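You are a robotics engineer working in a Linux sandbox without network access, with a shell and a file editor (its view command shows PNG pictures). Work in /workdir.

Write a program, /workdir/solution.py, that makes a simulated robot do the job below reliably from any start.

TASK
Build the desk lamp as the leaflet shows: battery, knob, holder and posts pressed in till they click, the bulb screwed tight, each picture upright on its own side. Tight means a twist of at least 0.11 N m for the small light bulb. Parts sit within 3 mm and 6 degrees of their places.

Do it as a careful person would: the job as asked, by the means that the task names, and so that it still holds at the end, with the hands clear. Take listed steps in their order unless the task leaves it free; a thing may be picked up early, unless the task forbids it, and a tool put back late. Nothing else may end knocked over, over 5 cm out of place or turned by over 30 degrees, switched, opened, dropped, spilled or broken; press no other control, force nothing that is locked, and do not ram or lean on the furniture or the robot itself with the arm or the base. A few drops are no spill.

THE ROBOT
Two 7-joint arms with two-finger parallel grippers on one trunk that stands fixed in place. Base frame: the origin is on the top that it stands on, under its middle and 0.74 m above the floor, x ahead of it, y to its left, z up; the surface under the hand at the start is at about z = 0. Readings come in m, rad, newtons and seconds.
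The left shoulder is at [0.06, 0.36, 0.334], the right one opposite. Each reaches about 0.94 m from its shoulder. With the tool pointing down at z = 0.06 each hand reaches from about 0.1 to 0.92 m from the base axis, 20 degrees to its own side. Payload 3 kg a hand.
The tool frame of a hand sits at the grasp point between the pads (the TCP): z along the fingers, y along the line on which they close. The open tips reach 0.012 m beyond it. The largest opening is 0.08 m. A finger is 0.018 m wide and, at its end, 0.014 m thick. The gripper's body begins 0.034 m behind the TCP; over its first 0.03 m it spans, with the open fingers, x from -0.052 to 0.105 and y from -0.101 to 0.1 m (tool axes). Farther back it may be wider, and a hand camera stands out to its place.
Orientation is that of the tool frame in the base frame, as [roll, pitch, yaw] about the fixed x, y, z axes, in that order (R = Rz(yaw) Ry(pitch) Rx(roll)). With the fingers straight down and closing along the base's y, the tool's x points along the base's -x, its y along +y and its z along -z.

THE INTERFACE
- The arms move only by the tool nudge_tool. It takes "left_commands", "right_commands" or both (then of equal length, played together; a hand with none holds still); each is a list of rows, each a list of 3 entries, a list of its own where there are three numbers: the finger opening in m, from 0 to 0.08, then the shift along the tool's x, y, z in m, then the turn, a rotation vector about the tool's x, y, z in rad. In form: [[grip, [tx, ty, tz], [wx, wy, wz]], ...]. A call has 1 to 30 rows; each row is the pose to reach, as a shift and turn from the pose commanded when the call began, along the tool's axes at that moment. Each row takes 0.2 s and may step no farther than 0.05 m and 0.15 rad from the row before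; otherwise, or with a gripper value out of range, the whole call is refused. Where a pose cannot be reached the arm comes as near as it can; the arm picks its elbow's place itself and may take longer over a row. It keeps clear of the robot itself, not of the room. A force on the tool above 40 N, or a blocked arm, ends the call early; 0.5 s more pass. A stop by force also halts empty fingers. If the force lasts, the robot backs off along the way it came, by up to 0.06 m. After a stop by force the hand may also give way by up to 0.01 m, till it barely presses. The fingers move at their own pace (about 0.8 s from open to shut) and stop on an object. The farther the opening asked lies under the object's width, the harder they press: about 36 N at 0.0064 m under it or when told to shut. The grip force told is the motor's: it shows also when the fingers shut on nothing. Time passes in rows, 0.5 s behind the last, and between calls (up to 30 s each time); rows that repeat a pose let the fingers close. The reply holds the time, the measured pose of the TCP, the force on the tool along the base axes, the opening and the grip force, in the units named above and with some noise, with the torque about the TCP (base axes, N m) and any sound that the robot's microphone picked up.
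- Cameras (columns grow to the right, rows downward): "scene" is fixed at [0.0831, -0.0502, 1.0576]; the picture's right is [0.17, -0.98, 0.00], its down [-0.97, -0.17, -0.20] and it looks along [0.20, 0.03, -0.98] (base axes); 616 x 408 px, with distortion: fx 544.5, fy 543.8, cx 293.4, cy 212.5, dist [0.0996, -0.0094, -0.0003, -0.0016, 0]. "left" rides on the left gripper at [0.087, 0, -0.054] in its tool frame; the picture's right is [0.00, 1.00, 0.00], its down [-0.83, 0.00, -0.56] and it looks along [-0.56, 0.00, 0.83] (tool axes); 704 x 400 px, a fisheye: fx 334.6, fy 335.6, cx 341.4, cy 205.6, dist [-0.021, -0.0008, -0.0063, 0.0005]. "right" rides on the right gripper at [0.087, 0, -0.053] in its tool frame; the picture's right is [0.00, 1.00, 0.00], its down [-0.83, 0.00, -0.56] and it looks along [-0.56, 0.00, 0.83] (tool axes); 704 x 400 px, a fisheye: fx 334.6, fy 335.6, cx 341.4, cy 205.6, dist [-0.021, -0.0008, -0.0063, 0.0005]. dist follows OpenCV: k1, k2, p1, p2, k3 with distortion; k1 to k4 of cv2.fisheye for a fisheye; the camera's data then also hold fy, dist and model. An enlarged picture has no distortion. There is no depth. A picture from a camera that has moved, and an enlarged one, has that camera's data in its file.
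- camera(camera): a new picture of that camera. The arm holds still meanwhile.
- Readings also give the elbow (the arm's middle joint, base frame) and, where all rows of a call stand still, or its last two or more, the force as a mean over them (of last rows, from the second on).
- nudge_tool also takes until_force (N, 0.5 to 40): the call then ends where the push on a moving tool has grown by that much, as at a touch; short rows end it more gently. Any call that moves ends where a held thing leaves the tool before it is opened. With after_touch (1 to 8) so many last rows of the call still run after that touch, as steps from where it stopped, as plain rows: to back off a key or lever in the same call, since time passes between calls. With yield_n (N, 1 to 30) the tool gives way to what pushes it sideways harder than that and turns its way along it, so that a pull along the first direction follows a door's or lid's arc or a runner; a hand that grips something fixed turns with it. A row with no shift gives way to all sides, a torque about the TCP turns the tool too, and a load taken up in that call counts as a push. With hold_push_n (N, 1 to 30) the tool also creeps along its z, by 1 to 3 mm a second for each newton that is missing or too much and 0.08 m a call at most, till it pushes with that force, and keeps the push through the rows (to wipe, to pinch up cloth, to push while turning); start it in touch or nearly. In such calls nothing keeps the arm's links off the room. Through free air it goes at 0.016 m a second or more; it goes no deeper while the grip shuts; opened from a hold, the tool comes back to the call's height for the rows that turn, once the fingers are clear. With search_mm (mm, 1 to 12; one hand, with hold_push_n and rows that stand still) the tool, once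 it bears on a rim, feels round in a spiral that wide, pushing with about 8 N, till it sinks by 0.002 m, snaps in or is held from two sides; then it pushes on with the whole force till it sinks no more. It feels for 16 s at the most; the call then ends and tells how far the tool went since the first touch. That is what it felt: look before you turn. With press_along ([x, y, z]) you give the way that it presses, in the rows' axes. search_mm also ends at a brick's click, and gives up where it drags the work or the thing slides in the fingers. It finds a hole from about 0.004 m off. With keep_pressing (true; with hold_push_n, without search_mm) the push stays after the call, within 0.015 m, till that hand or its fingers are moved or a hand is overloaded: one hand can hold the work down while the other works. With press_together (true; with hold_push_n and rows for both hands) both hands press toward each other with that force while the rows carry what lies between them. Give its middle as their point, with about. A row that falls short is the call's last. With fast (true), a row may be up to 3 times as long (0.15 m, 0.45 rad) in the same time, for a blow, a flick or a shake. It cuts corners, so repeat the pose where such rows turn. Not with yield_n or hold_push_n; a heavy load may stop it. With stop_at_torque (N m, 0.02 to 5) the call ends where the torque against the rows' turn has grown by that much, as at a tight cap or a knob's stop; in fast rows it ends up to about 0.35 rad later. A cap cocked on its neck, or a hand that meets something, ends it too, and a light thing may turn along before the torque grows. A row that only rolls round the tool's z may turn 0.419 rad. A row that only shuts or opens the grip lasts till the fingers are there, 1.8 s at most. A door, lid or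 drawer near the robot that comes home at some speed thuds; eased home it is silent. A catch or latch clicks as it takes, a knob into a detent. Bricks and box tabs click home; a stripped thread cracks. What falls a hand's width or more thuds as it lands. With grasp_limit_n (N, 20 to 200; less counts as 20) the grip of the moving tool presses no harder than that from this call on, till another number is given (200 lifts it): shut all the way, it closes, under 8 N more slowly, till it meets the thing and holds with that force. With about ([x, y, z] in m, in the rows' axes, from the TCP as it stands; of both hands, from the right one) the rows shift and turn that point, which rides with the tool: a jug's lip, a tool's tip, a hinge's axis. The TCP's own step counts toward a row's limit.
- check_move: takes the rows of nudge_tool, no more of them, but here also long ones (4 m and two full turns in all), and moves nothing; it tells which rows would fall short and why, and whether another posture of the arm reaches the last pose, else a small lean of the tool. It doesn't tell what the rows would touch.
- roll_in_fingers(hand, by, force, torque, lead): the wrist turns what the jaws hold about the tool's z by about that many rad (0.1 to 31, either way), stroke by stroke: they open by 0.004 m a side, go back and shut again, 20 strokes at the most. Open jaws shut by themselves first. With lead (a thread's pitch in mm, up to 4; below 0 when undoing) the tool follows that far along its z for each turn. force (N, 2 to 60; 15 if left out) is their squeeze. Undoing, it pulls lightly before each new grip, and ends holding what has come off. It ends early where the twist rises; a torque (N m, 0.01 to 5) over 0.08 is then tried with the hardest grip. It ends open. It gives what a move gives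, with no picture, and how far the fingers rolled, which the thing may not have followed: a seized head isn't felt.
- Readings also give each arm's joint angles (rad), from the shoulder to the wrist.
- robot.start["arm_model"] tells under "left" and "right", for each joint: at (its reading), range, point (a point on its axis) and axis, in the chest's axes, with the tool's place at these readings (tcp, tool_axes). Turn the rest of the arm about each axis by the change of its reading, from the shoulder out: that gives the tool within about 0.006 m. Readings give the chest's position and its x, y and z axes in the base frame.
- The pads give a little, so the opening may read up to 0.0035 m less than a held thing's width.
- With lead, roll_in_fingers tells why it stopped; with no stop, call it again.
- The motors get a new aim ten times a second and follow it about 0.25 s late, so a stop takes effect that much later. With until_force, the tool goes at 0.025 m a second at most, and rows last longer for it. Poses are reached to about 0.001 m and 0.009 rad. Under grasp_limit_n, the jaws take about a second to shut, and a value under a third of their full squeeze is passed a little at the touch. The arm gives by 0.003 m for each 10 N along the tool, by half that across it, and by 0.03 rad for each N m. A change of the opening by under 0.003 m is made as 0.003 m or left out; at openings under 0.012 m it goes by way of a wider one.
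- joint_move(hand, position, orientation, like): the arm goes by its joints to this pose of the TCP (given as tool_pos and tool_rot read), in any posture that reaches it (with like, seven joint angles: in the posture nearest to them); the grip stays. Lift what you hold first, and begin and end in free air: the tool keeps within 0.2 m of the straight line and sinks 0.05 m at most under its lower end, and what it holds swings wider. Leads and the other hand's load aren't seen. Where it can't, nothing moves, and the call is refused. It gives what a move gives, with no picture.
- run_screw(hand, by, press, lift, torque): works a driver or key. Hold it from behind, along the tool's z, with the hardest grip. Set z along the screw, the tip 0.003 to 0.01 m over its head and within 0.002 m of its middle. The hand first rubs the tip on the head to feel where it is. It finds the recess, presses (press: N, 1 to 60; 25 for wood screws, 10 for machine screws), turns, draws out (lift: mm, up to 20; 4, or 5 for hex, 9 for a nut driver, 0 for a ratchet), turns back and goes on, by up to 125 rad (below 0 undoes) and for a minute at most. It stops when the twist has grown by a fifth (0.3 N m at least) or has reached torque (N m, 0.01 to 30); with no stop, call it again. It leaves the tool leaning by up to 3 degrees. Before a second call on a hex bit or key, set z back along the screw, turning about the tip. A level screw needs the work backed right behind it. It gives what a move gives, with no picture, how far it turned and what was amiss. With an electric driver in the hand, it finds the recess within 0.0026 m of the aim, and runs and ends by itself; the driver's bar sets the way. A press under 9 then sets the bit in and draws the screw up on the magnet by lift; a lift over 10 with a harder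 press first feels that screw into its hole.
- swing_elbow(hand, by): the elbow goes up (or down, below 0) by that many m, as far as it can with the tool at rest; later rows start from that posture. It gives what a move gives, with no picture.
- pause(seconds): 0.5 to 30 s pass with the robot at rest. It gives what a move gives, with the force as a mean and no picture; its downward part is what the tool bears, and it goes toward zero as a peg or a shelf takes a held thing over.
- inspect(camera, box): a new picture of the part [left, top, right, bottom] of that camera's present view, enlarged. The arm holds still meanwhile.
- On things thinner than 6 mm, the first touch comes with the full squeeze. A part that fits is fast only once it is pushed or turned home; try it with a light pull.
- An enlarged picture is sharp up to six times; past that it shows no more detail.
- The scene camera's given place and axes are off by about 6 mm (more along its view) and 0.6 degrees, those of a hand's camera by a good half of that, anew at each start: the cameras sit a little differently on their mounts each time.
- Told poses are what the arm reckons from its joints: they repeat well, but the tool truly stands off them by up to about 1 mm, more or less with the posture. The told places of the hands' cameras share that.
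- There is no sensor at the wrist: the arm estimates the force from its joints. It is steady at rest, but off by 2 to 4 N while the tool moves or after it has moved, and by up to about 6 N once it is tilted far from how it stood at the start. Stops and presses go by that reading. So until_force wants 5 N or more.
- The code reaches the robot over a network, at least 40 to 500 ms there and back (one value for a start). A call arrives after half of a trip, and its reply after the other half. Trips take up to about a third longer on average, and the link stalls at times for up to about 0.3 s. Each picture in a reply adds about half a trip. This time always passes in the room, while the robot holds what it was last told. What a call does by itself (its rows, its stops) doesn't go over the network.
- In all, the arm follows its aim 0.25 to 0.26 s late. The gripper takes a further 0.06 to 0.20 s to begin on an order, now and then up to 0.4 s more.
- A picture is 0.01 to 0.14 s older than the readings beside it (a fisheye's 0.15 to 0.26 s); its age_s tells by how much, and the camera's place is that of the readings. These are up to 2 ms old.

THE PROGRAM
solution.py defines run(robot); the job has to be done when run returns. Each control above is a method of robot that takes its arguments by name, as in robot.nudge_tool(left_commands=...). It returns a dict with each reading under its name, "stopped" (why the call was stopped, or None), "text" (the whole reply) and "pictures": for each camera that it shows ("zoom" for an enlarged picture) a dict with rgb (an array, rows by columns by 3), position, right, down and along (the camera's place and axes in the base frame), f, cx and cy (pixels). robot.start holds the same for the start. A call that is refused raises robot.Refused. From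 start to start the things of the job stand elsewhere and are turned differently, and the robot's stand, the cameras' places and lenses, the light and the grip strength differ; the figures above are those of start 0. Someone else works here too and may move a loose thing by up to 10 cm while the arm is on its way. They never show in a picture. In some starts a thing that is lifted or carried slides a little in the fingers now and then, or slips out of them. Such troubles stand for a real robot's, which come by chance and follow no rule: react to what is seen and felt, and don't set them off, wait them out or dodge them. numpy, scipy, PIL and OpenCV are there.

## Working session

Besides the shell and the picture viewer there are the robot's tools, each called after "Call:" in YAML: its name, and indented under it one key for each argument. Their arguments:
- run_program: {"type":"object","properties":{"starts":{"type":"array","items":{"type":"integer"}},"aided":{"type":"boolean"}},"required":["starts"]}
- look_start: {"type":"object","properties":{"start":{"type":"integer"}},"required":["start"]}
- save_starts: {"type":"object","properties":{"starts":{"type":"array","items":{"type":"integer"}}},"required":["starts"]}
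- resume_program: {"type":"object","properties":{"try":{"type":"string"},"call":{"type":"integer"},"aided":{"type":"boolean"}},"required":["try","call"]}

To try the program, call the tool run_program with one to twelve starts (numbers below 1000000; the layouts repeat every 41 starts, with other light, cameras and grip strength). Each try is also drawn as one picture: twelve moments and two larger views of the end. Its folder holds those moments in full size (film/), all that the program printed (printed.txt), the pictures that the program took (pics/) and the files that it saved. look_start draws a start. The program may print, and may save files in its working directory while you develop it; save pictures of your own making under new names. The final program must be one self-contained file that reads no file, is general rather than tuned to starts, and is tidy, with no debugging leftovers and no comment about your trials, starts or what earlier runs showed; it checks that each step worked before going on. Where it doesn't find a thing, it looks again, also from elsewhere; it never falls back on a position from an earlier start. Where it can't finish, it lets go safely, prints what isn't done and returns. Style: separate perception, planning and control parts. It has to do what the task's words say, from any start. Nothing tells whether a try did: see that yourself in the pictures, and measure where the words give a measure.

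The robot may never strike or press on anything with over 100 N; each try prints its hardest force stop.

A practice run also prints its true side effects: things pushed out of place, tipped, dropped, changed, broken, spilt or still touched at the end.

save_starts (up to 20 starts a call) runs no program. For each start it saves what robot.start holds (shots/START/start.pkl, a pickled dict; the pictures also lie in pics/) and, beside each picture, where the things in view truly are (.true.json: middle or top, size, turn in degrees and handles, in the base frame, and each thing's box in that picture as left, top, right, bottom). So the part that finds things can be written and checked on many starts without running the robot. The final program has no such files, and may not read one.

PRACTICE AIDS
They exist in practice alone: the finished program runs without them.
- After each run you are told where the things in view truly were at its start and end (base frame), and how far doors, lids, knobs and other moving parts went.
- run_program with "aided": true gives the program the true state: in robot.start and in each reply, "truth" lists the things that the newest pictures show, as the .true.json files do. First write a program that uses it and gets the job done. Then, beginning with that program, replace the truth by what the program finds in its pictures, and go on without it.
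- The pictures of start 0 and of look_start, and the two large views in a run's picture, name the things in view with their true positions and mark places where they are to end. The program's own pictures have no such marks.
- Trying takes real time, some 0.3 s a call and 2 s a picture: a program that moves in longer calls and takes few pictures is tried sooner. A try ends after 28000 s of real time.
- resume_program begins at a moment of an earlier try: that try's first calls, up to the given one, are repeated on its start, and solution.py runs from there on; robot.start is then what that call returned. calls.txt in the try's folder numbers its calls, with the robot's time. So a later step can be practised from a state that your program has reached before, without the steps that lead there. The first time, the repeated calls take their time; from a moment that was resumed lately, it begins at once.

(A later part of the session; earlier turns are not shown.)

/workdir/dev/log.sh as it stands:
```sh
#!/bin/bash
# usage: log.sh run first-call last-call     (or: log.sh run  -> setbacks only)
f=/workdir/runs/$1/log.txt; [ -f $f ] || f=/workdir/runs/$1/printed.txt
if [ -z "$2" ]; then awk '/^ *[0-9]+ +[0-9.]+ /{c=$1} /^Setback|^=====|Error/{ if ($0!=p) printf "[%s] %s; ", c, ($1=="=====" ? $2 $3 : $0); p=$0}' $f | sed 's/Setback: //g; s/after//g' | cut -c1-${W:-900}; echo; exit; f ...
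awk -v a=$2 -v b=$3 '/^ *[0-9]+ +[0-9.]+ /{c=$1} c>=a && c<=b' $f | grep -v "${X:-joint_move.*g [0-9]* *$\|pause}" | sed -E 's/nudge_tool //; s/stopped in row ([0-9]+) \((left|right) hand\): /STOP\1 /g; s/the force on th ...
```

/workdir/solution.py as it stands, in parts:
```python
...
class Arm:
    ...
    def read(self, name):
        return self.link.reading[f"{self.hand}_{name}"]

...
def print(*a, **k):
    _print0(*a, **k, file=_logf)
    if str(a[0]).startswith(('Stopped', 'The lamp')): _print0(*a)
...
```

```bash
cd /workdir/dev; W=150 ./log.sh 041_start35 765 934 | grep -v " travel " | cut -c1-150 | head -70
```

```text
 765 1275.9 close_on right [262. 337.1 52.9] F [0.7 -0.3 1.4] Mz 0.06 w 28.8 g 0 rows 2 [0.06 1.0 26.4 -0. 4.2 -5.9] {'uf': 8.0} 
 767 1280.0 close_on right [262.9 336.6 17.7] F [0.5 0.1 2.3] Mz 0.06 w 28.8 g 0 rows 12 [-0.05 0.0 34.7 -0. 4.2 -5.9] {'uf': 8.0} 
 768 1281.1 shut right [262.9 336.7 17.9] F [0.5 0.2 2.3] Mz 0.06 w 17.0 g 31 rows 1 [-0. 0. 0. 0. 0. 0.] 
 770 1283.6 pick right [263. 337. 63.5] F [-0.9 -1.3 -0.9] Mz -0.12 w 17.0 g 32 rows 4 [0.1 -0.03 -45. 0. 0. 0. ] 
Setback: the roof slipped out of the fingers
 fit 107 (call 792) berth ROOF match 0.13 moved [0.17 -0.5 0.4 -10.6 -3.7 7.7]
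 fit 108 (call 796) berth ROOF match 0.21 moved [0.14 -1.5 0.2 10.1 -6.8 -1.4]
 leads [[411.0, 257.0]] 1s
 study score 0.36 at [409.95 254. 27.5] z axis [-0.2 -0.0 0.9] 7s
 fit 109 (call 800) study ROOF match 0.33 moved [15.63 38.6 2.3 1.4 -246.5 523.2]
 fit 110 (call 805) study ROOF match 0.36 moved [15.63 38.6 2.3 1.4 -246.5 523.2]
 fit 111 (call 813) study ROOF match 0.28 moved [15.63 38.6 2.3 1.4 -246.5 523.2]
 fit 112 (call 816) study ROOF match 0.26 moved [15.63 38.6 2.3 1.4 -246.5 523.2]
 study score 0.39 at [410.16 254.2 27.4] z axis [-0.2 -0.0 0.9] 7s
 fit 113 (call 823) study ROOF match 0.49 moved [0.27 0.1 -0.1 -0.7 2.1 -2.6]
 fit 114 (call 827) study ROOF match 0.35 moved [0.27 0.1 -0.1 -0.7 2.1 -2.6]
 fit 115 (call 834) study ROOF match 0.15 moved [0.27 0.1 -0.1 -0.7 2.1 -2.6]
 fit 116 (call 840) study ROOF match 0.42 moved [0.27 0.1 -0.1 -0.7 2.1 -2.6]
 study score 0.40 at [410.51 254.2 27.4] z axis [-0.2 -0.0 0.9] 7s
 fit 117 (call 844) study ROOF match 0.68 moved [0.71 -2.4 15.8 -74.7 -229.6 -102.7]
 fit 118 (call 853) study ROOF match 0.20 moved [0.71 -2.4 15.8 -74.7 -229.6 -102.7]
 fit 119 (call 862) study ROOF match 0.33 moved [0.71 -2.4 15.8 -74.7 -229.6 -102.7]
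 fit 120 (call 871) study ROOF match 0.29 moved [0.71 -2.4 15.8 -74.7 -229.6 -102.7]
 study score 0.05 at [470.59 101.1 125.0] z axis [0.8 -0.4 -0.2] 5s
 fit 121 (call 878) study ROOF match 0.00 moved [-90.34 74.4 78.9 -213.2 1914.9 -799.8]
 fit 122 (call 882) study ROOF match 0.13 moved [-90.34 74.4 78.9 -213.2 1914.9 -799.8]
 fit 123 (call 888) study ROOF match 0.12 moved [-90.34 74.4 78.9 -213.2 1914.9 -799.8]
 fit 124 (call 891) study ROOF match 0.10 moved [-90.34 74.4 78.9 -213.2 1914.9 -799.8]
 897 1549.7 pick left [415. 249.8 97.1] F [-0.5 2.4 0.9] Mz 0.24 w 60.5 g 0 rows 1 [0. 0. 0. -0. 0. 0.] 
 fit 125 (call 899) locate ROOF match 0.68 moved [-0.31 -0.5 -1.2 -0.7 1.1 0.0]
 900 1552.9 close_on left [411.9 251.1 71.4] F [0.8 1.6 0.8] Mz 0.04 w 29.5 g 0 rows 2 [-0.12 0.4 26.1 -2.9 -2.1 3.2] {'uf': 8.0} 
 902 1557.0 close_on left [407.8 253.2 35.9] F [0.2 -0.3 0.8] Mz 0.11 w 29.5 g 0 rows 12 [0.11 0.0 35.4 2.9 2.2 -5.9] {'uf': 8.0} 
 903 1558.1 shut left [407.7 253.2 36. ] F [-0.1 -0.4 1. ] Mz 0.09 w 17.0 g 31 rows 1 [0. 0. 0. -0. -0. 0.] 
 905 1560.6 pick left [407.4 253.3 81.3] F [-0.2 -0.1 0. ] Mz -0.18 w 17.0 g 31 rows 4 [-5.23 -2.7 -44.6 -0. -0. 0. ] 
 fit 126 (call 910) locate [('Solid match 0.74 moved [0.1 0.08 -0.3 -1.0 -3.8 1.4]
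 fit 127 (call 911) gauge ROOF match 0.67 moved [-0.42 0.4 -0.0 -1.2 9.4 -1.6]
 912 1570.3 line_up left [419.5 73.3 176.8] F [1.4 -0.4 3.1] Mz 0.08 w 17.0 g 31 rows 1 [7.08 -0.7 17.8 -3.2 -7.6 2.1] {'uf': 8.0} 
 fit 128 (call 914) locate [('Solid match 0.72 moved [-0.39 -0.1 0. -1.6 -4.2 -0.2]
 fit 129 (call 915) gauge ROOF match 0.66 moved [-0.11 0.2 0.1 1.7 -5.8 -0.1]
 916 1574.0 line_up left [419.6 74.1 169.8] F [0.4 1. 1.4] Mz 0.06 w 17.0 g 31 rows 1 [2.95 -0.3 7.3 2.5 2.0 -0.0] {'uf': 8.0} 
 918 1576.0 home_in left [419.8 73.1 169.4] F [0.8 1. 1.2] Mz 0.01 w 17.0 g 31 rows 1 [-0.11 0.4 0.4 2.5 2.0 -0.0] 
 919 1577.7 home_in left [420.1 73.1 163. ] F [0.5 0.1 1.6] Mz 0.09 w 17.0 g 31 rows 5 [2.04 -0.0 5.6 -0. -0. 0. ] 
 921 1580.4 home_in left [419.7 73.3 163.3] F [0.4 0.4 0.2] Mz 0.09 w 17.0 g 32 rows 5 [0.02 -0.4 -0.0 -0. 0. -0. ] 
 923 1584.2 lower left [419.7 73.1 151.1] F [0.4 1.4 3.3] Mz 0.09 w 17.0 g 31 rows 10 [4.42 -0.0 12.2 -0. 0. -0. ] {'uf': 8.0} 
 925 1586.2 relax left [419.5 73.1 151.1] F [0. 1.2 2.2] Mz 0.07 w 17.0 g 31 rows 1 [-0.69 0.2 -0.7 3.1 0.9 -0.8] 
 fit 130 (call 927) gauge ROOF match 0.61 moved [-0.05 0.0 0.0 -0.9 0.4 1.9]
 928 1589.6 let_go left [419.5 73.1 151.1] F [0.2 1.2 1.6] Mz 0.07 w 28.0 g 0 rows 1 [-0. -0. 0. -0. 0. 0.] 
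 929 1590.8 let_go left [420.1 73.5 211.4] F [0. 0.4 0.6] Mz -0.03 w 28.0 g 0 rows 3 [-20.35 0.0 -56.4 -0. 0. 0. ] 
 fit 131 (call 931) locate [('Solid match 0.76 moved [-0.15 0.0 -0.0 -2.6 -1.9 0.1]
 fit 132 (call 932) confirm ROOF match 0.71 moved [0.15 -0.0 -1.0 -2.0 -4.9 -0.2]
The lamp is built.
===== end after call 934 cpu 158 real 1586
```

```bash
cd /workdir/dev; cat build.sh; ./build.sh; wc -l ../solution.py; python3 -m pyflakes ../solution.py 2>&1 | head; python3 -m py_compile ../solution.py && echo ok; awk 'length>120' ../solution.py | wc -l; ls /workdir/runs | sed 's/.*start//' | sort -n | uniq | tr '\n' ' '
```

```text
#!/bin/bash
# usage: build.sh extra-files...
cd /workdir/dev; cat p[0-9]_*.py "$@" > ../solution.py; python3 -m py_compile ../solution.py
2925 ../solution.py
python3.13: No module named pyflakes
ok
76
0 1 2 3 4 5 6 7 8 9 10 11 12 13 14 15 16 17 18 19 20 21 22 23 24 25 26 27 28 29 30 31 32 33 34 35 36 37 38 39 40 41 42 43 44 45 46 47 48 49 50 51 52 53 54 55 56 57 59 65 70 
```

```bash
cd /workdir/dev; cat > /tmp/unused.py <<'EOF'
import ast,re,sys
src=open('/workdir/solution.py').read()
t=ast.parse(src)
names=[]
for n in ast.walk(t):
    if isinstance(n,(ast.FunctionDef,ast.ClassDef)): names.append(n.name)
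for n in t.body:
    if isinstance(n,ast.Assign):
        for x in n.targets:
            for y in ast.walk(x):
                if isinstance(y,ast.Name): names.append(y.id)
    if isinstance(n,(ast.Import,ast.ImportFrom)):
        for a in n.names: names.append((a.asname or a.name).split('.')[0])
for nm in sorted(set(names)):
    c=len(re.findall(r'\b'+re.escape(nm)+r'\b',src))
    if c<2 and not nm.startswith('__'): print('unused',nm)
# undefined globals
import builtins,symtable
st=symtable.symtable(src,'s','exec')
glob={s.get_name() for s in st.get_symbols() if s.is_assigned() or s.is_imported() or s.is_namespace()}
def walk(s):
    for sym in s.get_symbols():
        if sym.is_global() and sym.is_referenced() and sym.get_name() not in glob and not hasattr(builtins,sym.get_name()):
            print('undefined',s.get_name(),sym.get_name())
        if s.get_type()=='function' and sym.is_local() and sym.is_assigned() and not sym.is_referenced() and not sym.is_parameter() and sym.get_name()!='_':
            free=any(sym.get_name() in [q.get_name() for q in c.get_symbols()] for c in s.get_children())
            if not free: print('unused local',s.get_name(),sym.get_name())
    for c in s.get_children(): walk(c)
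walk(st)
# attributes set never read
sets=set(re.findall(r'self\.(\w+)\s*=',src))
for a in sets:
    if len(re.findall(r'\.'+a+r'\b',src))<2: print('attr',a)
EOF
python3 /tmp/unused.py; awk '{print length}' ../solution.py | sort -n | tail -3; grep -n -i -E "trial|start [0-9]|run [0-9]|debug|pickle|open\(|truth|earlier" ../solution.py
```

```text
unused run
unused local __init__ normals
unused local probes facing
unused local probes colours
unused local colours tints
unused local adjust reach
unused local adjust edges
unused local search flat
unused local glimpses allowed
unused local clues near
unused local free_poses flips
unused local merit points
unused local merit colour
unused local panels_in facing
unused local panels_in seen
unused local misses back
unused local misses mount
unused local in_seat middle
unused local route column
unused local rough_grasps pose
unused local rough_grasps handicap
unused local hidden_share points
unused local seatings poses
unused local backdrop raised
unused local partners giver
unused local dragging grasps
unused local meeting place
unused local laying over
unused local resting_place steepest
unused local resting_place spot
unused local last_resort spot
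unused local pushes depth
unused local pushes span
unused local moving grasps
unused local moving way
unused local wide_views x
unused local wide_views y
unused local wide_views azimuth
unused local wide_views slant
unused local close_views slant
unused local close_views cameras
unused local calibrate taken
unused local read_rack cameras
unused local hook_in tilted
unused local hook_in steps
unused local advance failures
136
138
139
1225:    def is_open(self, point):
2300:            for lead in [lead for lead in found if self.world.is_open(lead.middle)][:4] + more:
2316:        return find if self.world.is_open(find.thing.middle) else Find(0.0, lead)
```

Call:
run_program:
  starts: [82,89,91,96,99,101,103,108,110,112,116,122]

```text
start 82: the program ran to its end; ended at 1287 s after 766 calls; force stops 0; side effects: none; picture: runs/044_start82/film.png
truly, at the start (base frame, m): lamp base middle [0.305, 0.003, 0.018], turned 52.0 degrees; green tree panel middle [0.414, 0.423, 0.059], turned -86.0 degrees; blue rocket panel middle [0.427, 0.259, 0.059], turned -86.0 degrees; yellow star panel middle [0.433, 0.178, 0.059], turned -86.0 degrees; red heart panel middle [0.418, 0.341, 0.059], turned -86.0 degrees; lamp roof middle [0.231, 0.255, 0.012], turned 115.0 degrees; corner post middle [0.356, -0.197, 0.072], turned -97.0 degrees; corner post middle [0.349, -0.249, 0.072], turned -97.0 degrees; corner post middle [0.343, -0.3, 0.072], turned -97.0 degrees; corner post middle [0.337, -0.352, 0.072], turned -97.0 degrees; bulb holder middle [0.471, 0.008, 0.014], turned 163.0 degrees; small light bulb middle [0.495, -0.146, 0.014], turned -75.0 degrees; lamp battery middle [0.079, -0.183, 0.009], turned 120.0 degrees; dimmer knob middle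 [0.419, -0.277, 0.009], turned -51.0 degrees; lamp leaflet middle [0.652, -0.013, 0.133], turned -90.0 degrees; lamp parts stand middle [0.311, -0.27, 0.009], turned -97.0 degrees
truly, at the end (base frame, m): lamp base middle [0.301, 0.002, 0.018], turned 50.0 degrees; green tree panel middle [0.248, 0.047, 0.075], turned -130.0 degrees; blue rocket panel middle [0.252, -0.01, 0.075], turned -40.0 degrees; yellow star panel middle [0.304, 0.051, 0.075], turned -40.0 degrees; red heart panel middle [0.308, -0.005, 0.075], turned -130.0 degrees; lamp roof middle [0.278, 0.02, 0.142], turned 140.0 degrees; corner post middle [0.222, 0.016, 0.074], turned -130.0 degrees; corner post middle [0.274, 0.077, 0.074], turned -130.0 degrees; corner post middle [0.283, -0.035, 0.074], turned -40.0 degrees; corner post middle [0.335, 0.026, 0.074], turned -40.0 degrees; bulb holder middle [0.278, 0.021, 0.028], turned -134.0 degrees; small light bulb middle [0.278, 0.021, 0.061], turned -119.0 degrees; lamp battery middle [0.329, -0.055, 0.029], turned 50.0 degrees; dimmer knob middle [0.369, -0.008, 0.033], turned -33.0 degrees
The lamp is built.

start 89: the program ran to its end; ended at 1415 s after 857 calls; force stops 0; side effects: none; picture: runs/044_start89/film.png
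truly, at the start (base frame, m): lamp base middle [0.297, 0.08, 0.018], turned 23.0 degrees; green tree panel middle [0.485, 0.479, 0.059], turned -91.0 degrees; blue rocket panel middle [0.483, 0.315, 0.059], turned -91.0 degrees; yellow star panel middle [0.481, 0.233, 0.059], turned -91.0 degrees; red heart panel middle [0.481, 0.397, 0.059], turned -91.0 degrees; lamp roof middle [0.258, 0.364, 0.012], turned 127.0 degrees; corner post middle [0.393, -0.07, 0.072], turned -84.0 degrees; corner post middle [0.398, -0.122, 0.072], turned -84.0 degrees; corner post middle [0.404, -0.174, 0.072], turned -84.0 degrees; corner post middle [0.409, -0.226, 0.072], turned -84.0 degrees; bulb holder middle [0.487, 0.107, 0.014], turned -99.0 degrees; small light bulb middle [0.512, -0.068, 0.014], turned 24.0 degrees; lamp battery middle [0.551, -0.273, 0.009], turned 72.0 degrees; dimmer knob middle [0.191, -0.11, 0.009], turned 79.0 degrees; lamp leaflet middle [0.652, 0.091, 0.133], turned -90.0 degrees; panel stand middle [0.482, 0.356, 0.01], turned -91.0 degrees
truly, at the end (base frame, m): lamp base middle [0.29, 0.079, 0.018], turned 16.0 degrees; green tree panel middle [0.271, 0.146, 0.075], turned -164.0 degrees; blue rocket panel middle [0.244, 0.096, 0.075], turned -74.0 degrees; yellow star panel middle [0.321, 0.118, 0.075], turned -74.0 degrees; red heart panel middle [0.293, 0.069, 0.075], turned -164.0 degrees; lamp roof middle [0.282, 0.108, 0.142], turned -164.0 degrees; corner post middle [0.233, 0.135, 0.074], turned 16.0 degrees; corner post middle [0.31, 0.157, 0.074], turned 16.0 degrees; corner post middle [0.255, 0.058, 0.074], turned -74.0 degrees; corner post middle [0.332, 0.08, 0.074], turned -74.0 degrees; bulb holder middle [0.282, 0.107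, 0.028], turned -78.0 degrees; small light bulb middle [0.282, 0.107, 0.062], turned 116.0 degrees; lamp battery middle [0.282, 0.016, 0.029], turned 16.0 degrees; dimmer knob middle [0.341, 0.033, 0.033], turned 151.0 degrees
Setback: the base isn't where it was
The lamp is built.

start 91: the program ran to its end; ended at 1322 s after 809 calls; force stops 0; side effects: none; picture: runs/044_start91/film.png
truly, at the start (base frame, m): lamp base middle [0.17, 0.018, 0.018], turned -72.0 degrees; green tree panel middle [0.387, 0.518, 0.059], turned -77.0 degrees; blue rocket panel middle [0.423, 0.358, 0.059], turned -77.0 degrees; yellow star panel middle [0.441, 0.278, 0.059], turned -77.0 degrees; red heart panel middle [0.402, 0.437, 0.059], turned -77.0 degrees; lamp roof middle [0.261, 0.28, 0.012], turned -173.0 degrees; corner post middle [0.52, 0.025, 0.072], turned -100.0 degrees; corner post middle [0.51, -0.027, 0.072], turned -100.0 degrees; corner post middle [0.501, -0.078, 0.072], turned -100.0 degrees; corner post middle [0.492, -0.129, 0.072], turned -100.0 degrees; bulb holder middle [0.375, 0.105, 0.014], turned -135.0 degrees; small light bulb middle [0.415, -0.201, 0.014], turned 22.0 degrees; lamp battery middle [0.507, -0.293, 0.009], turned 163.0 degrees; dimmer knob middle [0.306, -0.208, 0.009], turned 149.0 degrees; lamp leaflet middle [0.671, 0.081, 0.133], turned -91.0 degrees; lamp parts stand middle [0.471, -0.046, 0.009], turned -100.0 degrees
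truly, at the end (base frame, m): lamp base middle [0.198, -0.075, 0.018], turned -75.0 degrees; green tree panel middle [0.266, -0.058, 0.075], turned -75.0 degrees; blue rocket panel middle [0.217, -0.028, 0.075], turned 15.0 degrees; yellow star panel middle [0.238, -0.106, 0.075], turned 15.0 degrees; red heart panel middle [0.189, -0.078, 0.075], turned 105.0 degrees; lamp roof middle [0.227, -0.068, 0.142], turned -165.0 degrees; corner post middle [0.256, -0.019, 0.074], turned -76.0 degrees; corner post middle [0.276, -0.096, 0.074], turned 105.0 degrees; corner post middle [0.178, -0.039, 0.074], turned -165.0 degrees; corner post middle [0.199, -0.116, 0.074], turned -75.0 degrees; bulb holder middle [0.227, -0.067, 0.028], turned 101.0 degrees; small light bulb middle [0.227, -0.067, 0.061], turned -154.0 degrees; lamp battery middle [0.135, -0.066, 0.029], turned -75.0 degrees; dimmer knob middle [0.151, -0.125, 0.033], turned 162.0 degrees
The lamp is built.

start 96: the program ran to its end; ended at 1403 s after 865 calls; force stops 0; side effects: none; picture: runs/044_start96/film.png
truly, at the start (base frame, m): lamp base middle [0.336, 0.065, 0.018], turned -90.0 degrees; blue rocket panel middle [0.354, 0.274, 0.059], turned -75.0 degrees; yellow star panel middle [0.374, 0.194, 0.059], turned -75.0 degrees; red heart panel middle [0.33, 0.352, 0.059], turned -75.0 degrees; lamp roof middle [0.151, 0.213, 0.012], turned -142.0 degrees; corner post middle [0.338, -0.105, 0.072], turned -79.0 degrees; corner post middle [0.348, -0.156, 0.072], turned -79.0 degrees; corner post middle [0.358, -0.207, 0.072], turned -79.0 degrees; corner post middle [0.367, -0.258, 0.072], turned -79.0 degrees; bulb holder middle [0.338, -0.043, 0.014],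 turned 16.0 degrees; small light bulb middle [0.182, 0.036, 0.014], turned 69.0 degrees; lamp battery middle [0.163, -0.141, 0.009], turned -132.0 degrees; dimmer knob middle [0.085, -0.094, 0.009], turned -78.0 degrees; lamp leaflet middle [0.594, 0.012, 0.133], turned -98.0 degrees; lamp parts stand middle [0.318, -0.188, 0.009], turned -79.0 degrees; panel stand middle [0.342, 0.313, 0.01], turned -75.0 degrees
truly, at the end (base frame, m): lamp base middle [0.332, 0.07, 0.018], turned -92.0 degrees; green tree panel middle [0.402, 0.068, 0.075], turned 88.0 degrees; blue rocket panel middle [0.364, 0.109, 0.075], turned -2.0 degrees; yellow star panel middle [0.361, 0.029, 0.075], turned 178.0 degrees; red heart panel middle [0.322, 0.071, 0.075], turned -92.0 degrees; lamp roof middle [0.361, 0.069, 0.142], turned 178.0 degrees; corner post middle [0.404, 0.108, 0.074], turned -2.0 degrees; corner post middle [0.4, 0.028, 0.074], turned -92.0 degrees; corner post middle [0.324, 0.111, 0.074], turned 178.0 degrees; corner post middle [0.32, 0.031, 0.074], turned 88.0 degrees; bulb holder middle [0.362, 0.069, 0.028], turned 174.0 degrees; small light bulb middle [0.362, 0.069, 0.061], turned 51.0 degrees; lamp battery middle [0.275, 0.098, 0.029], turned -91.0 degrees; dimmer knob middle [0.273, 0.037, 0.033], turned -109.0 degrees
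Setback: the roof didn't come to lie between the fingers
The lamp is built.

start 99: the program ran to its end; ended at 1292 s after 798 calls; force stops 0; side effects: none; picture: runs/044_start99/film.png
truly, at the start (base frame, m): lamp base middle [0.369, 0.089, 0.018], turned 165.0 degrees; green tree panel middle [0.378, 0.496, 0.059], turned -77.0 degrees; blue rocket panel middle [0.415, 0.336, 0.059], turned -77.0 degrees; yellow star panel middle [0.434, 0.256, 0.059], turned -77.0 degrees; red heart panel middle [0.394, 0.415, 0.059], turned -77.0 degrees; lamp roof middle [0.184, 0.282, 0.012], turned 89.0 degrees; corner post middle [0.392, -0.062, 0.072], turned -95.0 degrees; corner post middle [0.387, -0.113, 0.072], turned -95.0 degrees; corner post middle [0.382, -0.165, 0.072], turned -95.0 degrees; corner post middle [0.377, -0.217, 0.072], turned -95.0 degrees; bulb holder middle [0.483, -0.056, 0.014], turned -15.0 degrees; small light bulb middle [0.272, -0.322, 0.014], turned -78.0 degrees; lamp battery middle [0.129, -0.064, 0.009], turned -69.0 degrees; dimmer knob middle [0.124, 0.064, 0.009], turned 118.0 degrees; lamp leaflet middle [0.65, 0.207, 0.133], turned -88.0 degrees; panel stand middle [0.404, 0.376, 0.01], turned -77.0 degrees
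truly, at the end (base frame, m): lamp base middle [0.369, 0.089, 0.018], turned 163.0 degrees; green tree panel middle [0.349, 0.022, 0.075], turned -17.0 degrees; blue rocket panel middle [0.399, 0.049, 0.075], turned -106.0 degrees; yellow star panel middle [0.323, 0.072, 0.075], turned -107.0 degrees; red heart panel middle [0.373, 0.099, 0.075], turned -17.0 degrees; lamp roof middle [0.361, 0.061, 0.142], turned 163.0 degrees; corner post middle [0.387, 0.011, 0.074], turned -107.0 degrees; corner post middle [0.311, 0.034, 0.074], turned -17.0 degrees; corner post middle [0.41, 0.087, 0.074], turned -107.0 degrees; corner post middle [0.334, 0.11, 0.074], turned -107.0 degrees; bulb holder middle [0.361, 0.061, 0.028], turned 70.0 degrees; small light bulb middle [0.361, 0.061, 0.061], turned 173.0 degrees; lamp battery middle [0.41, 0.137, 0.029], turned 163.0 degrees; dimmer knob middle [0.352, 0.155, 0.033], turned 101.0 degrees
The lamp is built.

start 101: the program ran to its end; ended at 1633 s after 978 calls; force stops 1, the hardest at 58 N; side effects: none; picture: runs/044_start101/film.png
truly, at the start (base frame, m): lamp base middle [0.349, 0.017, 0.018], turned -79.0 degrees; green tree panel middle [0.376, 0.415, 0.059], turned -69.0 degrees; blue rocket panel middle [0.434, 0.262, 0.059], turned -69.0 degrees; yellow star panel middle [0.464, 0.186, 0.059], turned -69.0 degrees; red heart panel middle [0.402, 0.338, 0.059], turned -69.0 degrees; lamp roof middle [0.242, 0.291, 0.012], turned 8.0 degrees; corner post middle [0.416, -0.172, 0.072], turned -90.0 degrees; corner post middle [0.416, -0.224, 0.072], turned -90.0 degrees; corner post middle [0.416, -0.276, 0.072], turned -90.0 degrees; corner post middle [0.416, -0.328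, 0.072], turned -90.0 degrees; bulb holder middle [0.253, -0.16, 0.014], turned 74.0 degrees; small light bulb middle [0.457, -0.321, 0.014], turned -154.0 degrees; lamp battery middle [0.134, -0.239, 0.009], turned 85.0 degrees; dimmer knob middle [0.127, -0.109, 0.009], turned 144.0 degrees; lamp parts stand middle [0.381, -0.25, 0.009], turned -90.0 degrees; lamp leaflet middle [0.632, -0.062, 0.133], turned -94.0 degrees
truly, at the end (base frame, m): lamp base middle [0.347, 0.016, 0.018], turned -80.0 degrees; green tree panel middle [0.416, 0.028, 0.075], turned -80.0 degrees; blue rocket panel middle [0.37, 0.06, 0.075], turned -169.0 degrees; yellow star panel middle [0.384, -0.019, 0.075], turned -170.0 degrees; red heart panel middle [0.338, 0.013, 0.075], turned -80.0 degrees; lamp roof middle [0.377, 0.022, 0.142], turned 10.0 degrees; corner post middle [0.409, 0.067, 0.074], turned -80.0 degrees; corner post middle [0.423, -0.011, 0.074], turned -80.0 degrees; corner post middle [0.33, 0.053, 0.074], turned -170.0 degrees; corner post middle [0.345, -0.026, 0.074], turned -80.0 degrees; small light bulb middle [0.377, 0.021, 0.061], turned -150.0 degrees; lamp battery middle [0.285, 0.03, 0.029], turned -80.0 degrees; dimmer knob middle [0.297, -0.03, 0.033], turned -111.0 degrees
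Setback: the bulb didn't come to lie between the fingers
Setback: the roof slipped out of the fingers
Setback: joint_move was refused: it found no way there; nothing moved
The lamp is built.

start 103: the program ran to its end; ended at 1372 s after 856 calls; force stops 0; side effects: none; picture: runs/044_start103/film.png
truly, at the start (base frame, m): lamp base middle [0.337, 0.121, 0.018], turned -87.0 degrees; green tree panel middle [0.448, 0.506, 0.059], turned -92.0 degrees; blue rocket panel middle [0.443, 0.342, 0.059], turned -92.0 degrees; yellow star panel middle [0.441, 0.26, 0.059], turned -92.0 degrees; red heart panel middle [0.443, 0.424, 0.059], turned -92.0 degrees; lamp roof middle [0.211, 0.33, 0.012], turned -164.0 degrees; corner post middle [0.311, -0.086, 0.072], turned -88.0 degrees; corner post middle [0.313, -0.138, 0.072], turned -88.0 degrees; corner post middle [0.315, -0.19, 0.072], turned -88.0 degrees; corner post middle [0.317, -0.242, 0.072], turned -88.0 degrees; bulb holder middle [0.471, 0.142, 0.014], turned -7.0 degrees; small light bulb middle [0.202, -0.037, 0.014], turned 141.0 degrees; lamp battery middle [0.162, -0.096, 0.009], turned 94.0 degrees; dimmer knob middle [0.18, -0.004, 0.009], turned 128.0 degrees; lamp leaflet middle [0.621, 0.171, 0.133], turned -90.0 degrees; panel stand middle [0.443, 0.383, 0.01], turned -92.0 degrees
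truly, at the end (base frame, m): lamp base middle [0.333, 0.124, 0.018], turned -89.0 degrees; green tree panel middle [0.403, 0.126, 0.075], turned -89.0 degrees; blue rocket panel middle [0.362, 0.165, 0.075], turned -179.0 degrees; yellow star panel middle [0.364, 0.085, 0.075], turned -178.0 degrees; red heart panel middle [0.323, 0.124, 0.075], turned 91.0 degrees; lamp roof middle [0.363, 0.125, 0.142], turned 1.0 degrees; corner post middle [0.402, 0.166, 0.074], turned -89.0 degrees; corner post middle [0.404, 0.086, 0.074], turned -88.0 degrees; corner post middle [0.322, 0.164, 0.074], turned 1.0 degrees; corner post middle [0.324, 0.084, 0.074], turned -89.0 degrees; bulb holder middle [0.363, 0.125, 0.028], turned 88.0 degrees; small light bulb middle [0.363, 0.125, 0.061], turned -138.0 degrees; lamp battery middle [0.275, 0.148, 0.029], turned -89.0 degrees; dimmer knob middle [0.276, 0.087, 0.033], turned -141.0 degrees
The lamp is built.

start 108: the program ran to its end; ended at 1539 s after 860 calls; force stops 0; side effects: none; picture: runs/044_start108/film.png
truly, at the start (base frame, m): lamp base middle [0.392, 0.114, 0.018], turned -93.0 degrees; green tree panel middle [0.4, 0.516, 0.059], turned -81.0 degrees; blue rocket panel middle [0.426, 0.354, 0.059], turned -81.0 degrees; yellow star panel middle [0.44, 0.273, 0.059], turned -81.0 degrees; red heart panel middle [0.41, 0.434, 0.059], turned -81.0 degrees; lamp roof middle [0.259, 0.281, 0.012], turned 79.0 degrees; corner post middle [0.351, -0.101, 0.072], turned -113.0 degrees; corner post middle [0.331, -0.149, 0.072], turned -113.0 degrees; corner post middle [0.311, -0.197, 0.072], turned -113.0 degrees; corner post middle [0.291, -0.245, 0.072], turned -113.0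 degrees; bulb holder middle [0.227, 0.158, 0.014], turned -39.0 degrees; small light bulb middle [0.462, -0.296, 0.014], turned -160.0 degrees; lamp battery middle [0.196, 0.035, 0.009], turned 101.0 degrees; dimmer knob middle [0.437, -0.082, 0.009], turned 102.0 degrees; lamp leaflet middle [0.631, 0.199, 0.133], turned -100.0 degrees; panel stand middle [0.418, 0.394, 0.01], turned -81.0 degrees
truly, at the end (base frame, m): lamp base middle [0.39, 0.117, 0.018], turned -94.0 degrees; green tree panel middle [0.46, 0.112, 0.075], turned -94.0 degrees; blue rocket panel middle [0.423, 0.155, 0.075], turned 176.0 degrees; yellow star panel middle [0.417, 0.076, 0.075], turned 176.0 degrees; red heart panel middle [0.38, 0.118, 0.075], turned -95.0 degrees; lamp roof middle [0.419, 0.115, 0.142], turned 176.0 degrees; corner post middle [0.463, 0.152, 0.074], turned -4.0 degrees; corner post middle [0.456, 0.072, 0.074], turned -95.0 degrees; corner post middle [0.383, 0.158, 0.074], turned -5.0 degrees; corner post middle [0.377, 0.078, 0.074], turned 176.0 degrees; small light bulb middle [0.42, 0.115, 0.062], turned -34.0 degrees; lamp battery middle [0.334, 0.147, 0.029], turned -94.0 degrees; dimmer knob middle [0.329, 0.086, 0.033], turned 152.0 degrees
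Setback: the base isn't where it was
The lamp is built.

start 110: the program ran to its end; ended at 1464 s after 827 calls; force stops 0; side effects: none; picture: runs/044_start110/film.png
truly, at the start (base frame, m): lamp base middle [0.172, 0.04, 0.018], turned 52.0 degrees; green tree panel middle [0.391, 0.436, 0.059], turned -66.0 degrees; blue rocket panel middle [0.459, 0.287, 0.059], turned -66.0 degrees; yellow star panel middle [0.492, 0.212, 0.059], turned -66.0 degrees; red heart panel middle [0.422, 0.36, 0.059], turned -66.0 degrees; lamp roof middle [0.203, 0.25, 0.012], turned 173.0 degrees; corner post middle [0.441, -0.059, 0.072], turned -97.0 degrees; corner post middle [0.434, -0.111, 0.072], turned -97.0 degrees; corner post middle [0.428, -0.162, 0.072], turned -97.0 degrees; corner post middle [0.422, -0.214, 0.072], turned -97.0 degrees; bulb holder middle [0.368, 0.024, 0.014], turned 72.0 degrees; small light bulb middle [0.284, -0.25, 0.014], turned -21.0 degrees; lamp battery middle [0.335, -0.331, 0.009], turned 79.0 degrees; dimmer knob middle [0.526, -0.261, 0.009], turned 32.0 degrees; lamp leaflet middle [0.656, 0.093, 0.133], turned -91.0 degrees; lamp parts stand middle [0.396, -0.132, 0.009], turned -97.0 degrees
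truly, at the end (base frame, m): lamp base middle [0.218, 0.029, 0.018], turned 53.0 degrees; green tree panel middle [0.163, 0.071, 0.075], turned -127.0 degrees; blue rocket panel middle [0.17, 0.015, 0.075], turned -37.0 degrees; yellow star panel middle [0.219, 0.08, 0.075], turned 143.0 degrees; red heart panel middle [0.226, 0.023, 0.075], turned -127.0 degrees; lamp roof middle [0.195, 0.048, 0.142], turned -127.0 degrees; corner post middle [0.138, 0.039, 0.074], turned -37.0 degrees; corner post middle [0.187, 0.103, 0.074], turned -127.0 degrees; corner post middle [0.202, -0.009, 0.074], turned -37.0 degrees; corner post middle [0.25, 0.055, 0.074], turned -37.0 degrees; bulb holder middle [0.194, 0.047, 0.028], turned -41.0 degrees; small light bulb middle [0.194, 0.047, 0.061], turned -149.0 degrees; lamp battery middle [0.249, -0.026, 0.029], turned 53.0 degrees; dimmer knob middle [0.286, 0.023, 0.033], turned -154.0 degrees
The lamp is built.

start 112: the program ran to its end; ended at 1419 s after 837 calls; force stops 0; side effects: none; picture: runs/044_start112/film.png
truly, at the start (base frame, m): lamp base middle [0.348, 0.05, 0.018], turned -88.0 degrees; green tree panel middle [0.408, 0.478, 0.059], turned -83.0 degrees; blue rocket panel middle [0.427, 0.315, 0.059], turned -83.0 degrees; yellow star panel middle [0.436, 0.233, 0.059], turned -83.0 degrees; red heart panel middle [0.415, 0.396, 0.059], turned -83.0 degrees; lamp roof middle [0.272, 0.337, 0.012], turned -41.0 degrees; corner post middle [0.505, -0.065, 0.072], turned -93.0 degrees; corner post middle [0.502, -0.117, 0.072], turned -93.0 degrees; corner post middle [0.5, -0.169, 0.072], turned -93.0 degrees; corner post middle [0.497, -0.221, 0.072], turned -93.0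 degrees; bulb holder middle [0.21, 0.048, 0.014], turned -122.0 degrees; small light bulb middle [0.478, -0.297, 0.014], turned -177.0 degrees; lamp battery middle [0.504, 0.071, 0.009], turned 162.0 degrees; dimmer knob middle [0.326, -0.293, 0.009], turned -27.0 degrees; lamp leaflet middle [0.651, 0.159, 0.133], turned -91.0 degrees; panel stand middle [0.421, 0.355, 0.01], turned -83.0 degrees
truly, at the end (base frame, m): lamp base middle [0.349, 0.051, 0.018], turned -88.0 degrees; green tree panel middle [0.419, 0.053, 0.075], turned -88.0 degrees; blue rocket panel middle [0.378, 0.092, 0.075], turned -178.0 degrees; yellow star panel middle [0.38, 0.012, 0.075], turned -179.0 degrees; red heart panel middle [0.339, 0.051, 0.075], turned -88.0 degrees; lamp roof middle [0.38, 0.051, 0.142], turned 2.0 degrees; corner post middle [0.418, 0.093, 0.074], turned -179.0 degrees; corner post middle [0.42, 0.013, 0.074], turned -89.0 degrees; corner post middle [0.338, 0.091, 0.074], turned -178.0 degrees; corner post middle [0.34, 0.011, 0.074], turned -89.0 degrees; small light bulb middle [0.379, 0.052, 0.061], turned -140.0 degrees; lamp battery middle [0.29, 0.075, 0.029], turned -88.0 degrees; dimmer knob middle [0.292, 0.014, 0.033], turned 69.0 degrees
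Setback: the holder didn't go in
The lamp is built.

start 116: the program ran to its end; ended at 1478 s after 907 calls; force stops 0; side effects: none; picture: runs/044_start116/film.png
truly, at the start (base frame, m): lamp base middle [0.395, -0.055, 0.018], turned 86.0 degrees; green tree panel middle [0.449, 0.387, 0.059], turned -96.0 degrees; blue rocket panel middle [0.431, 0.224, 0.059], turned -96.0 degrees; yellow star panel middle [0.422, 0.143, 0.059], turned -96.0 degrees; red heart panel middle [0.437, 0.306, 0.059], turned -96.0 degrees; lamp roof middle [0.121, 0.178, 0.012], turned 25.0 degrees; corner post middle [0.433, -0.18, 0.072], turned -100.0 degrees; corner post middle [0.424, -0.231, 0.072], turned -100.0 degrees; corner post middle [0.415, -0.282, 0.072], turned -100.0 degrees; corner post middle [0.406, -0.334, 0.072], turned -100.0 degrees; bulb holder middle [0.209, -0.103, 0.014], turned -60.0 degrees; small light bulb middle [0.5, -0.322, 0.014], turned -115.0 degrees; lamp battery middle [0.317, 0.067, 0.009], turned 116.0 degrees; dimmer knob middle [0.255, 0.016, 0.009], turned 10.0 degrees; lamp leaflet middle [0.65, -0.013, 0.133], turned -91.0 degrees; lamp parts stand middle [0.385, -0.251, 0.009], turned -100.0 degrees
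truly, at the end (base frame, m): lamp base middle [0.394, -0.056, 0.018], turned 83.0 degrees; green tree panel middle [0.324, -0.048, 0.075], turned -96.0 degrees; blue rocket panel middle [0.359, -0.092, 0.075], turned 174.0 degrees; yellow star panel middle [0.368, -0.013, 0.075], turned 173.0 degrees; red heart panel middle [0.404, -0.058, 0.075], turned -97.0 degrees; lamp roof middle [0.364, -0.053, 0.142], turned -96.0 degrees; corner post middle [0.32, -0.088, 0.074], turned -96.0 degrees; corner post middle [0.329, -0.009, 0.074], turned -97.0 degrees; corner post middle [0.399, -0.097, 0.074], turned -7.0 degrees; corner post middle [0.408, -0.018, 0.074], turned -96.0 degrees; small light bulb middle [0.364, -0.053, 0.062], turned 60.0 degrees; lamp battery middle [0.448, -0.088, 0.029], turned 84.0 degrees; dimmer knob middle [0.456, -0.027, 0.033], turned 0.0 degrees
Setback: the roof slipped out of the fingers
The lamp is built.

start 122: the program ran to its end; ended at 1281 s after 777 calls; force stops 0; side effects: none; picture: runs/044_start122/film.png
truly, at the start (base frame, m): lamp base middle [0.198, -0.097, 0.018], turned 26.0 degrees; green tree panel middle [0.355, 0.42, 0.059], turned -58.0 degrees; blue rocket panel middle [0.441, 0.28, 0.059], turned -58.0 degrees; yellow star panel middle [0.484, 0.211, 0.059], turned -58.0 degrees; red heart panel middle [0.396, 0.349, 0.059], turned -58.0 degrees; lamp roof middle [0.09, 0.129, 0.012], turned -179.0 degrees; corner post middle [0.437, -0.127, 0.072], turned -91.0 degrees; corner post middle [0.436, -0.179, 0.072], turned -91.0 degrees; corner post middle [0.436, -0.231, 0.072], turned -91.0 degrees; corner post middle [0.435, -0.283, 0.072], turned -91.0 degrees; bulb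 holder middle [0.454, -0.023, 0.014], turned 46.0 degrees; small light bulb middle [0.495, -0.378, 0.014], turned 180.0 degrees; lamp battery middle [0.277, -0.324, 0.009], turned 39.0 degrees; dimmer knob middle [0.493, -0.167, 0.009], turned -155.0 degrees; lamp leaflet middle [0.654, 0.022, 0.133], turned -90.0 degrees; lamp parts stand middle [0.401, -0.205, 0.009], turned -91.0 degrees
truly, at the end (base frame, m): lamp base middle [0.195, -0.093, 0.018], turned 21.0 degrees; green tree panel middle [0.17, -0.027, 0.075], turned 21.0 degrees; blue rocket panel middle [0.147, -0.079, 0.075], turned -69.0 degrees; yellow star panel middle [0.222, -0.05, 0.075], turned 111.0 degrees; red heart panel middle [0.198, -0.101, 0.075], turned -159.0 degrees; lamp roof middle [0.185, -0.064, 0.142], turned -159.0 degrees; corner post middle [0.133, -0.042, 0.074], turned -159.0 degrees; corner post middle [0.207, -0.013, 0.074], turned -159.0 degrees; corner post middle [0.161, -0.116, 0.074], turned 111.0 degrees; corner post middle [0.236, -0.087, 0.074], turned 21.0 degrees; bulb holder middle [0.184, -0.065, 0.028], turned 18.0 degrees; small light bulb middle [0.184, -0.065, 0.061], turned 133.0 degrees; lamp battery middle [0.193, -0.156, 0.029], turned 21.0 degrees; dimmer knob middle [0.25, -0.134, 0.033], turned -95.0 degrees
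The lamp is built.
```

```bash
cd /workdir/runs; ls 044_start101 044_start101/pics | head -30; head -5 044_start101/calls.txt | cut -c1-300; for s in 82 89 91 96 99 101 103 108 110 112 116 122; do echo "$s clicks: $(grep -c -i click 044_start$s/calls.txt)"; done; grep -n -i -E "stop" 044_start101/calls.txt | cut -c1-260 | head -40
```

```text
044_start101:
calls.txt
film
film.png
pics
printed.txt
solution.py

044_start101/pics:
000_left.json
000_left.png
000_right.json
000_right.png
000_scene.json
000_scene.png
008_zoom.json
008_zoom.png
012_zoom.json
012_zoom.png
020_zoom.json
020_zoom.png
023_zoom.json
023_zoom.png
028_zoom.json
028_zoom.png
032_zoom.json
032_zoom.png
035_zoom.json
035_zoom.png
039_zoom.json
1 1.2 s nudge_tool
2 2.5 s nudge_tool
3 4.1 s joint_move
4 5.7 s joint_move
5 7.4 s joint_move
82 clicks: 0
89 clicks: 0
91 clicks: 0
96 clicks: 0
99 clicks: 0
101 clicks: 0
103 clicks: 0
108 clicks: 0
110 clicks: 0
112 clicks: 0
116 clicks: 0
122 clicks: 0
```

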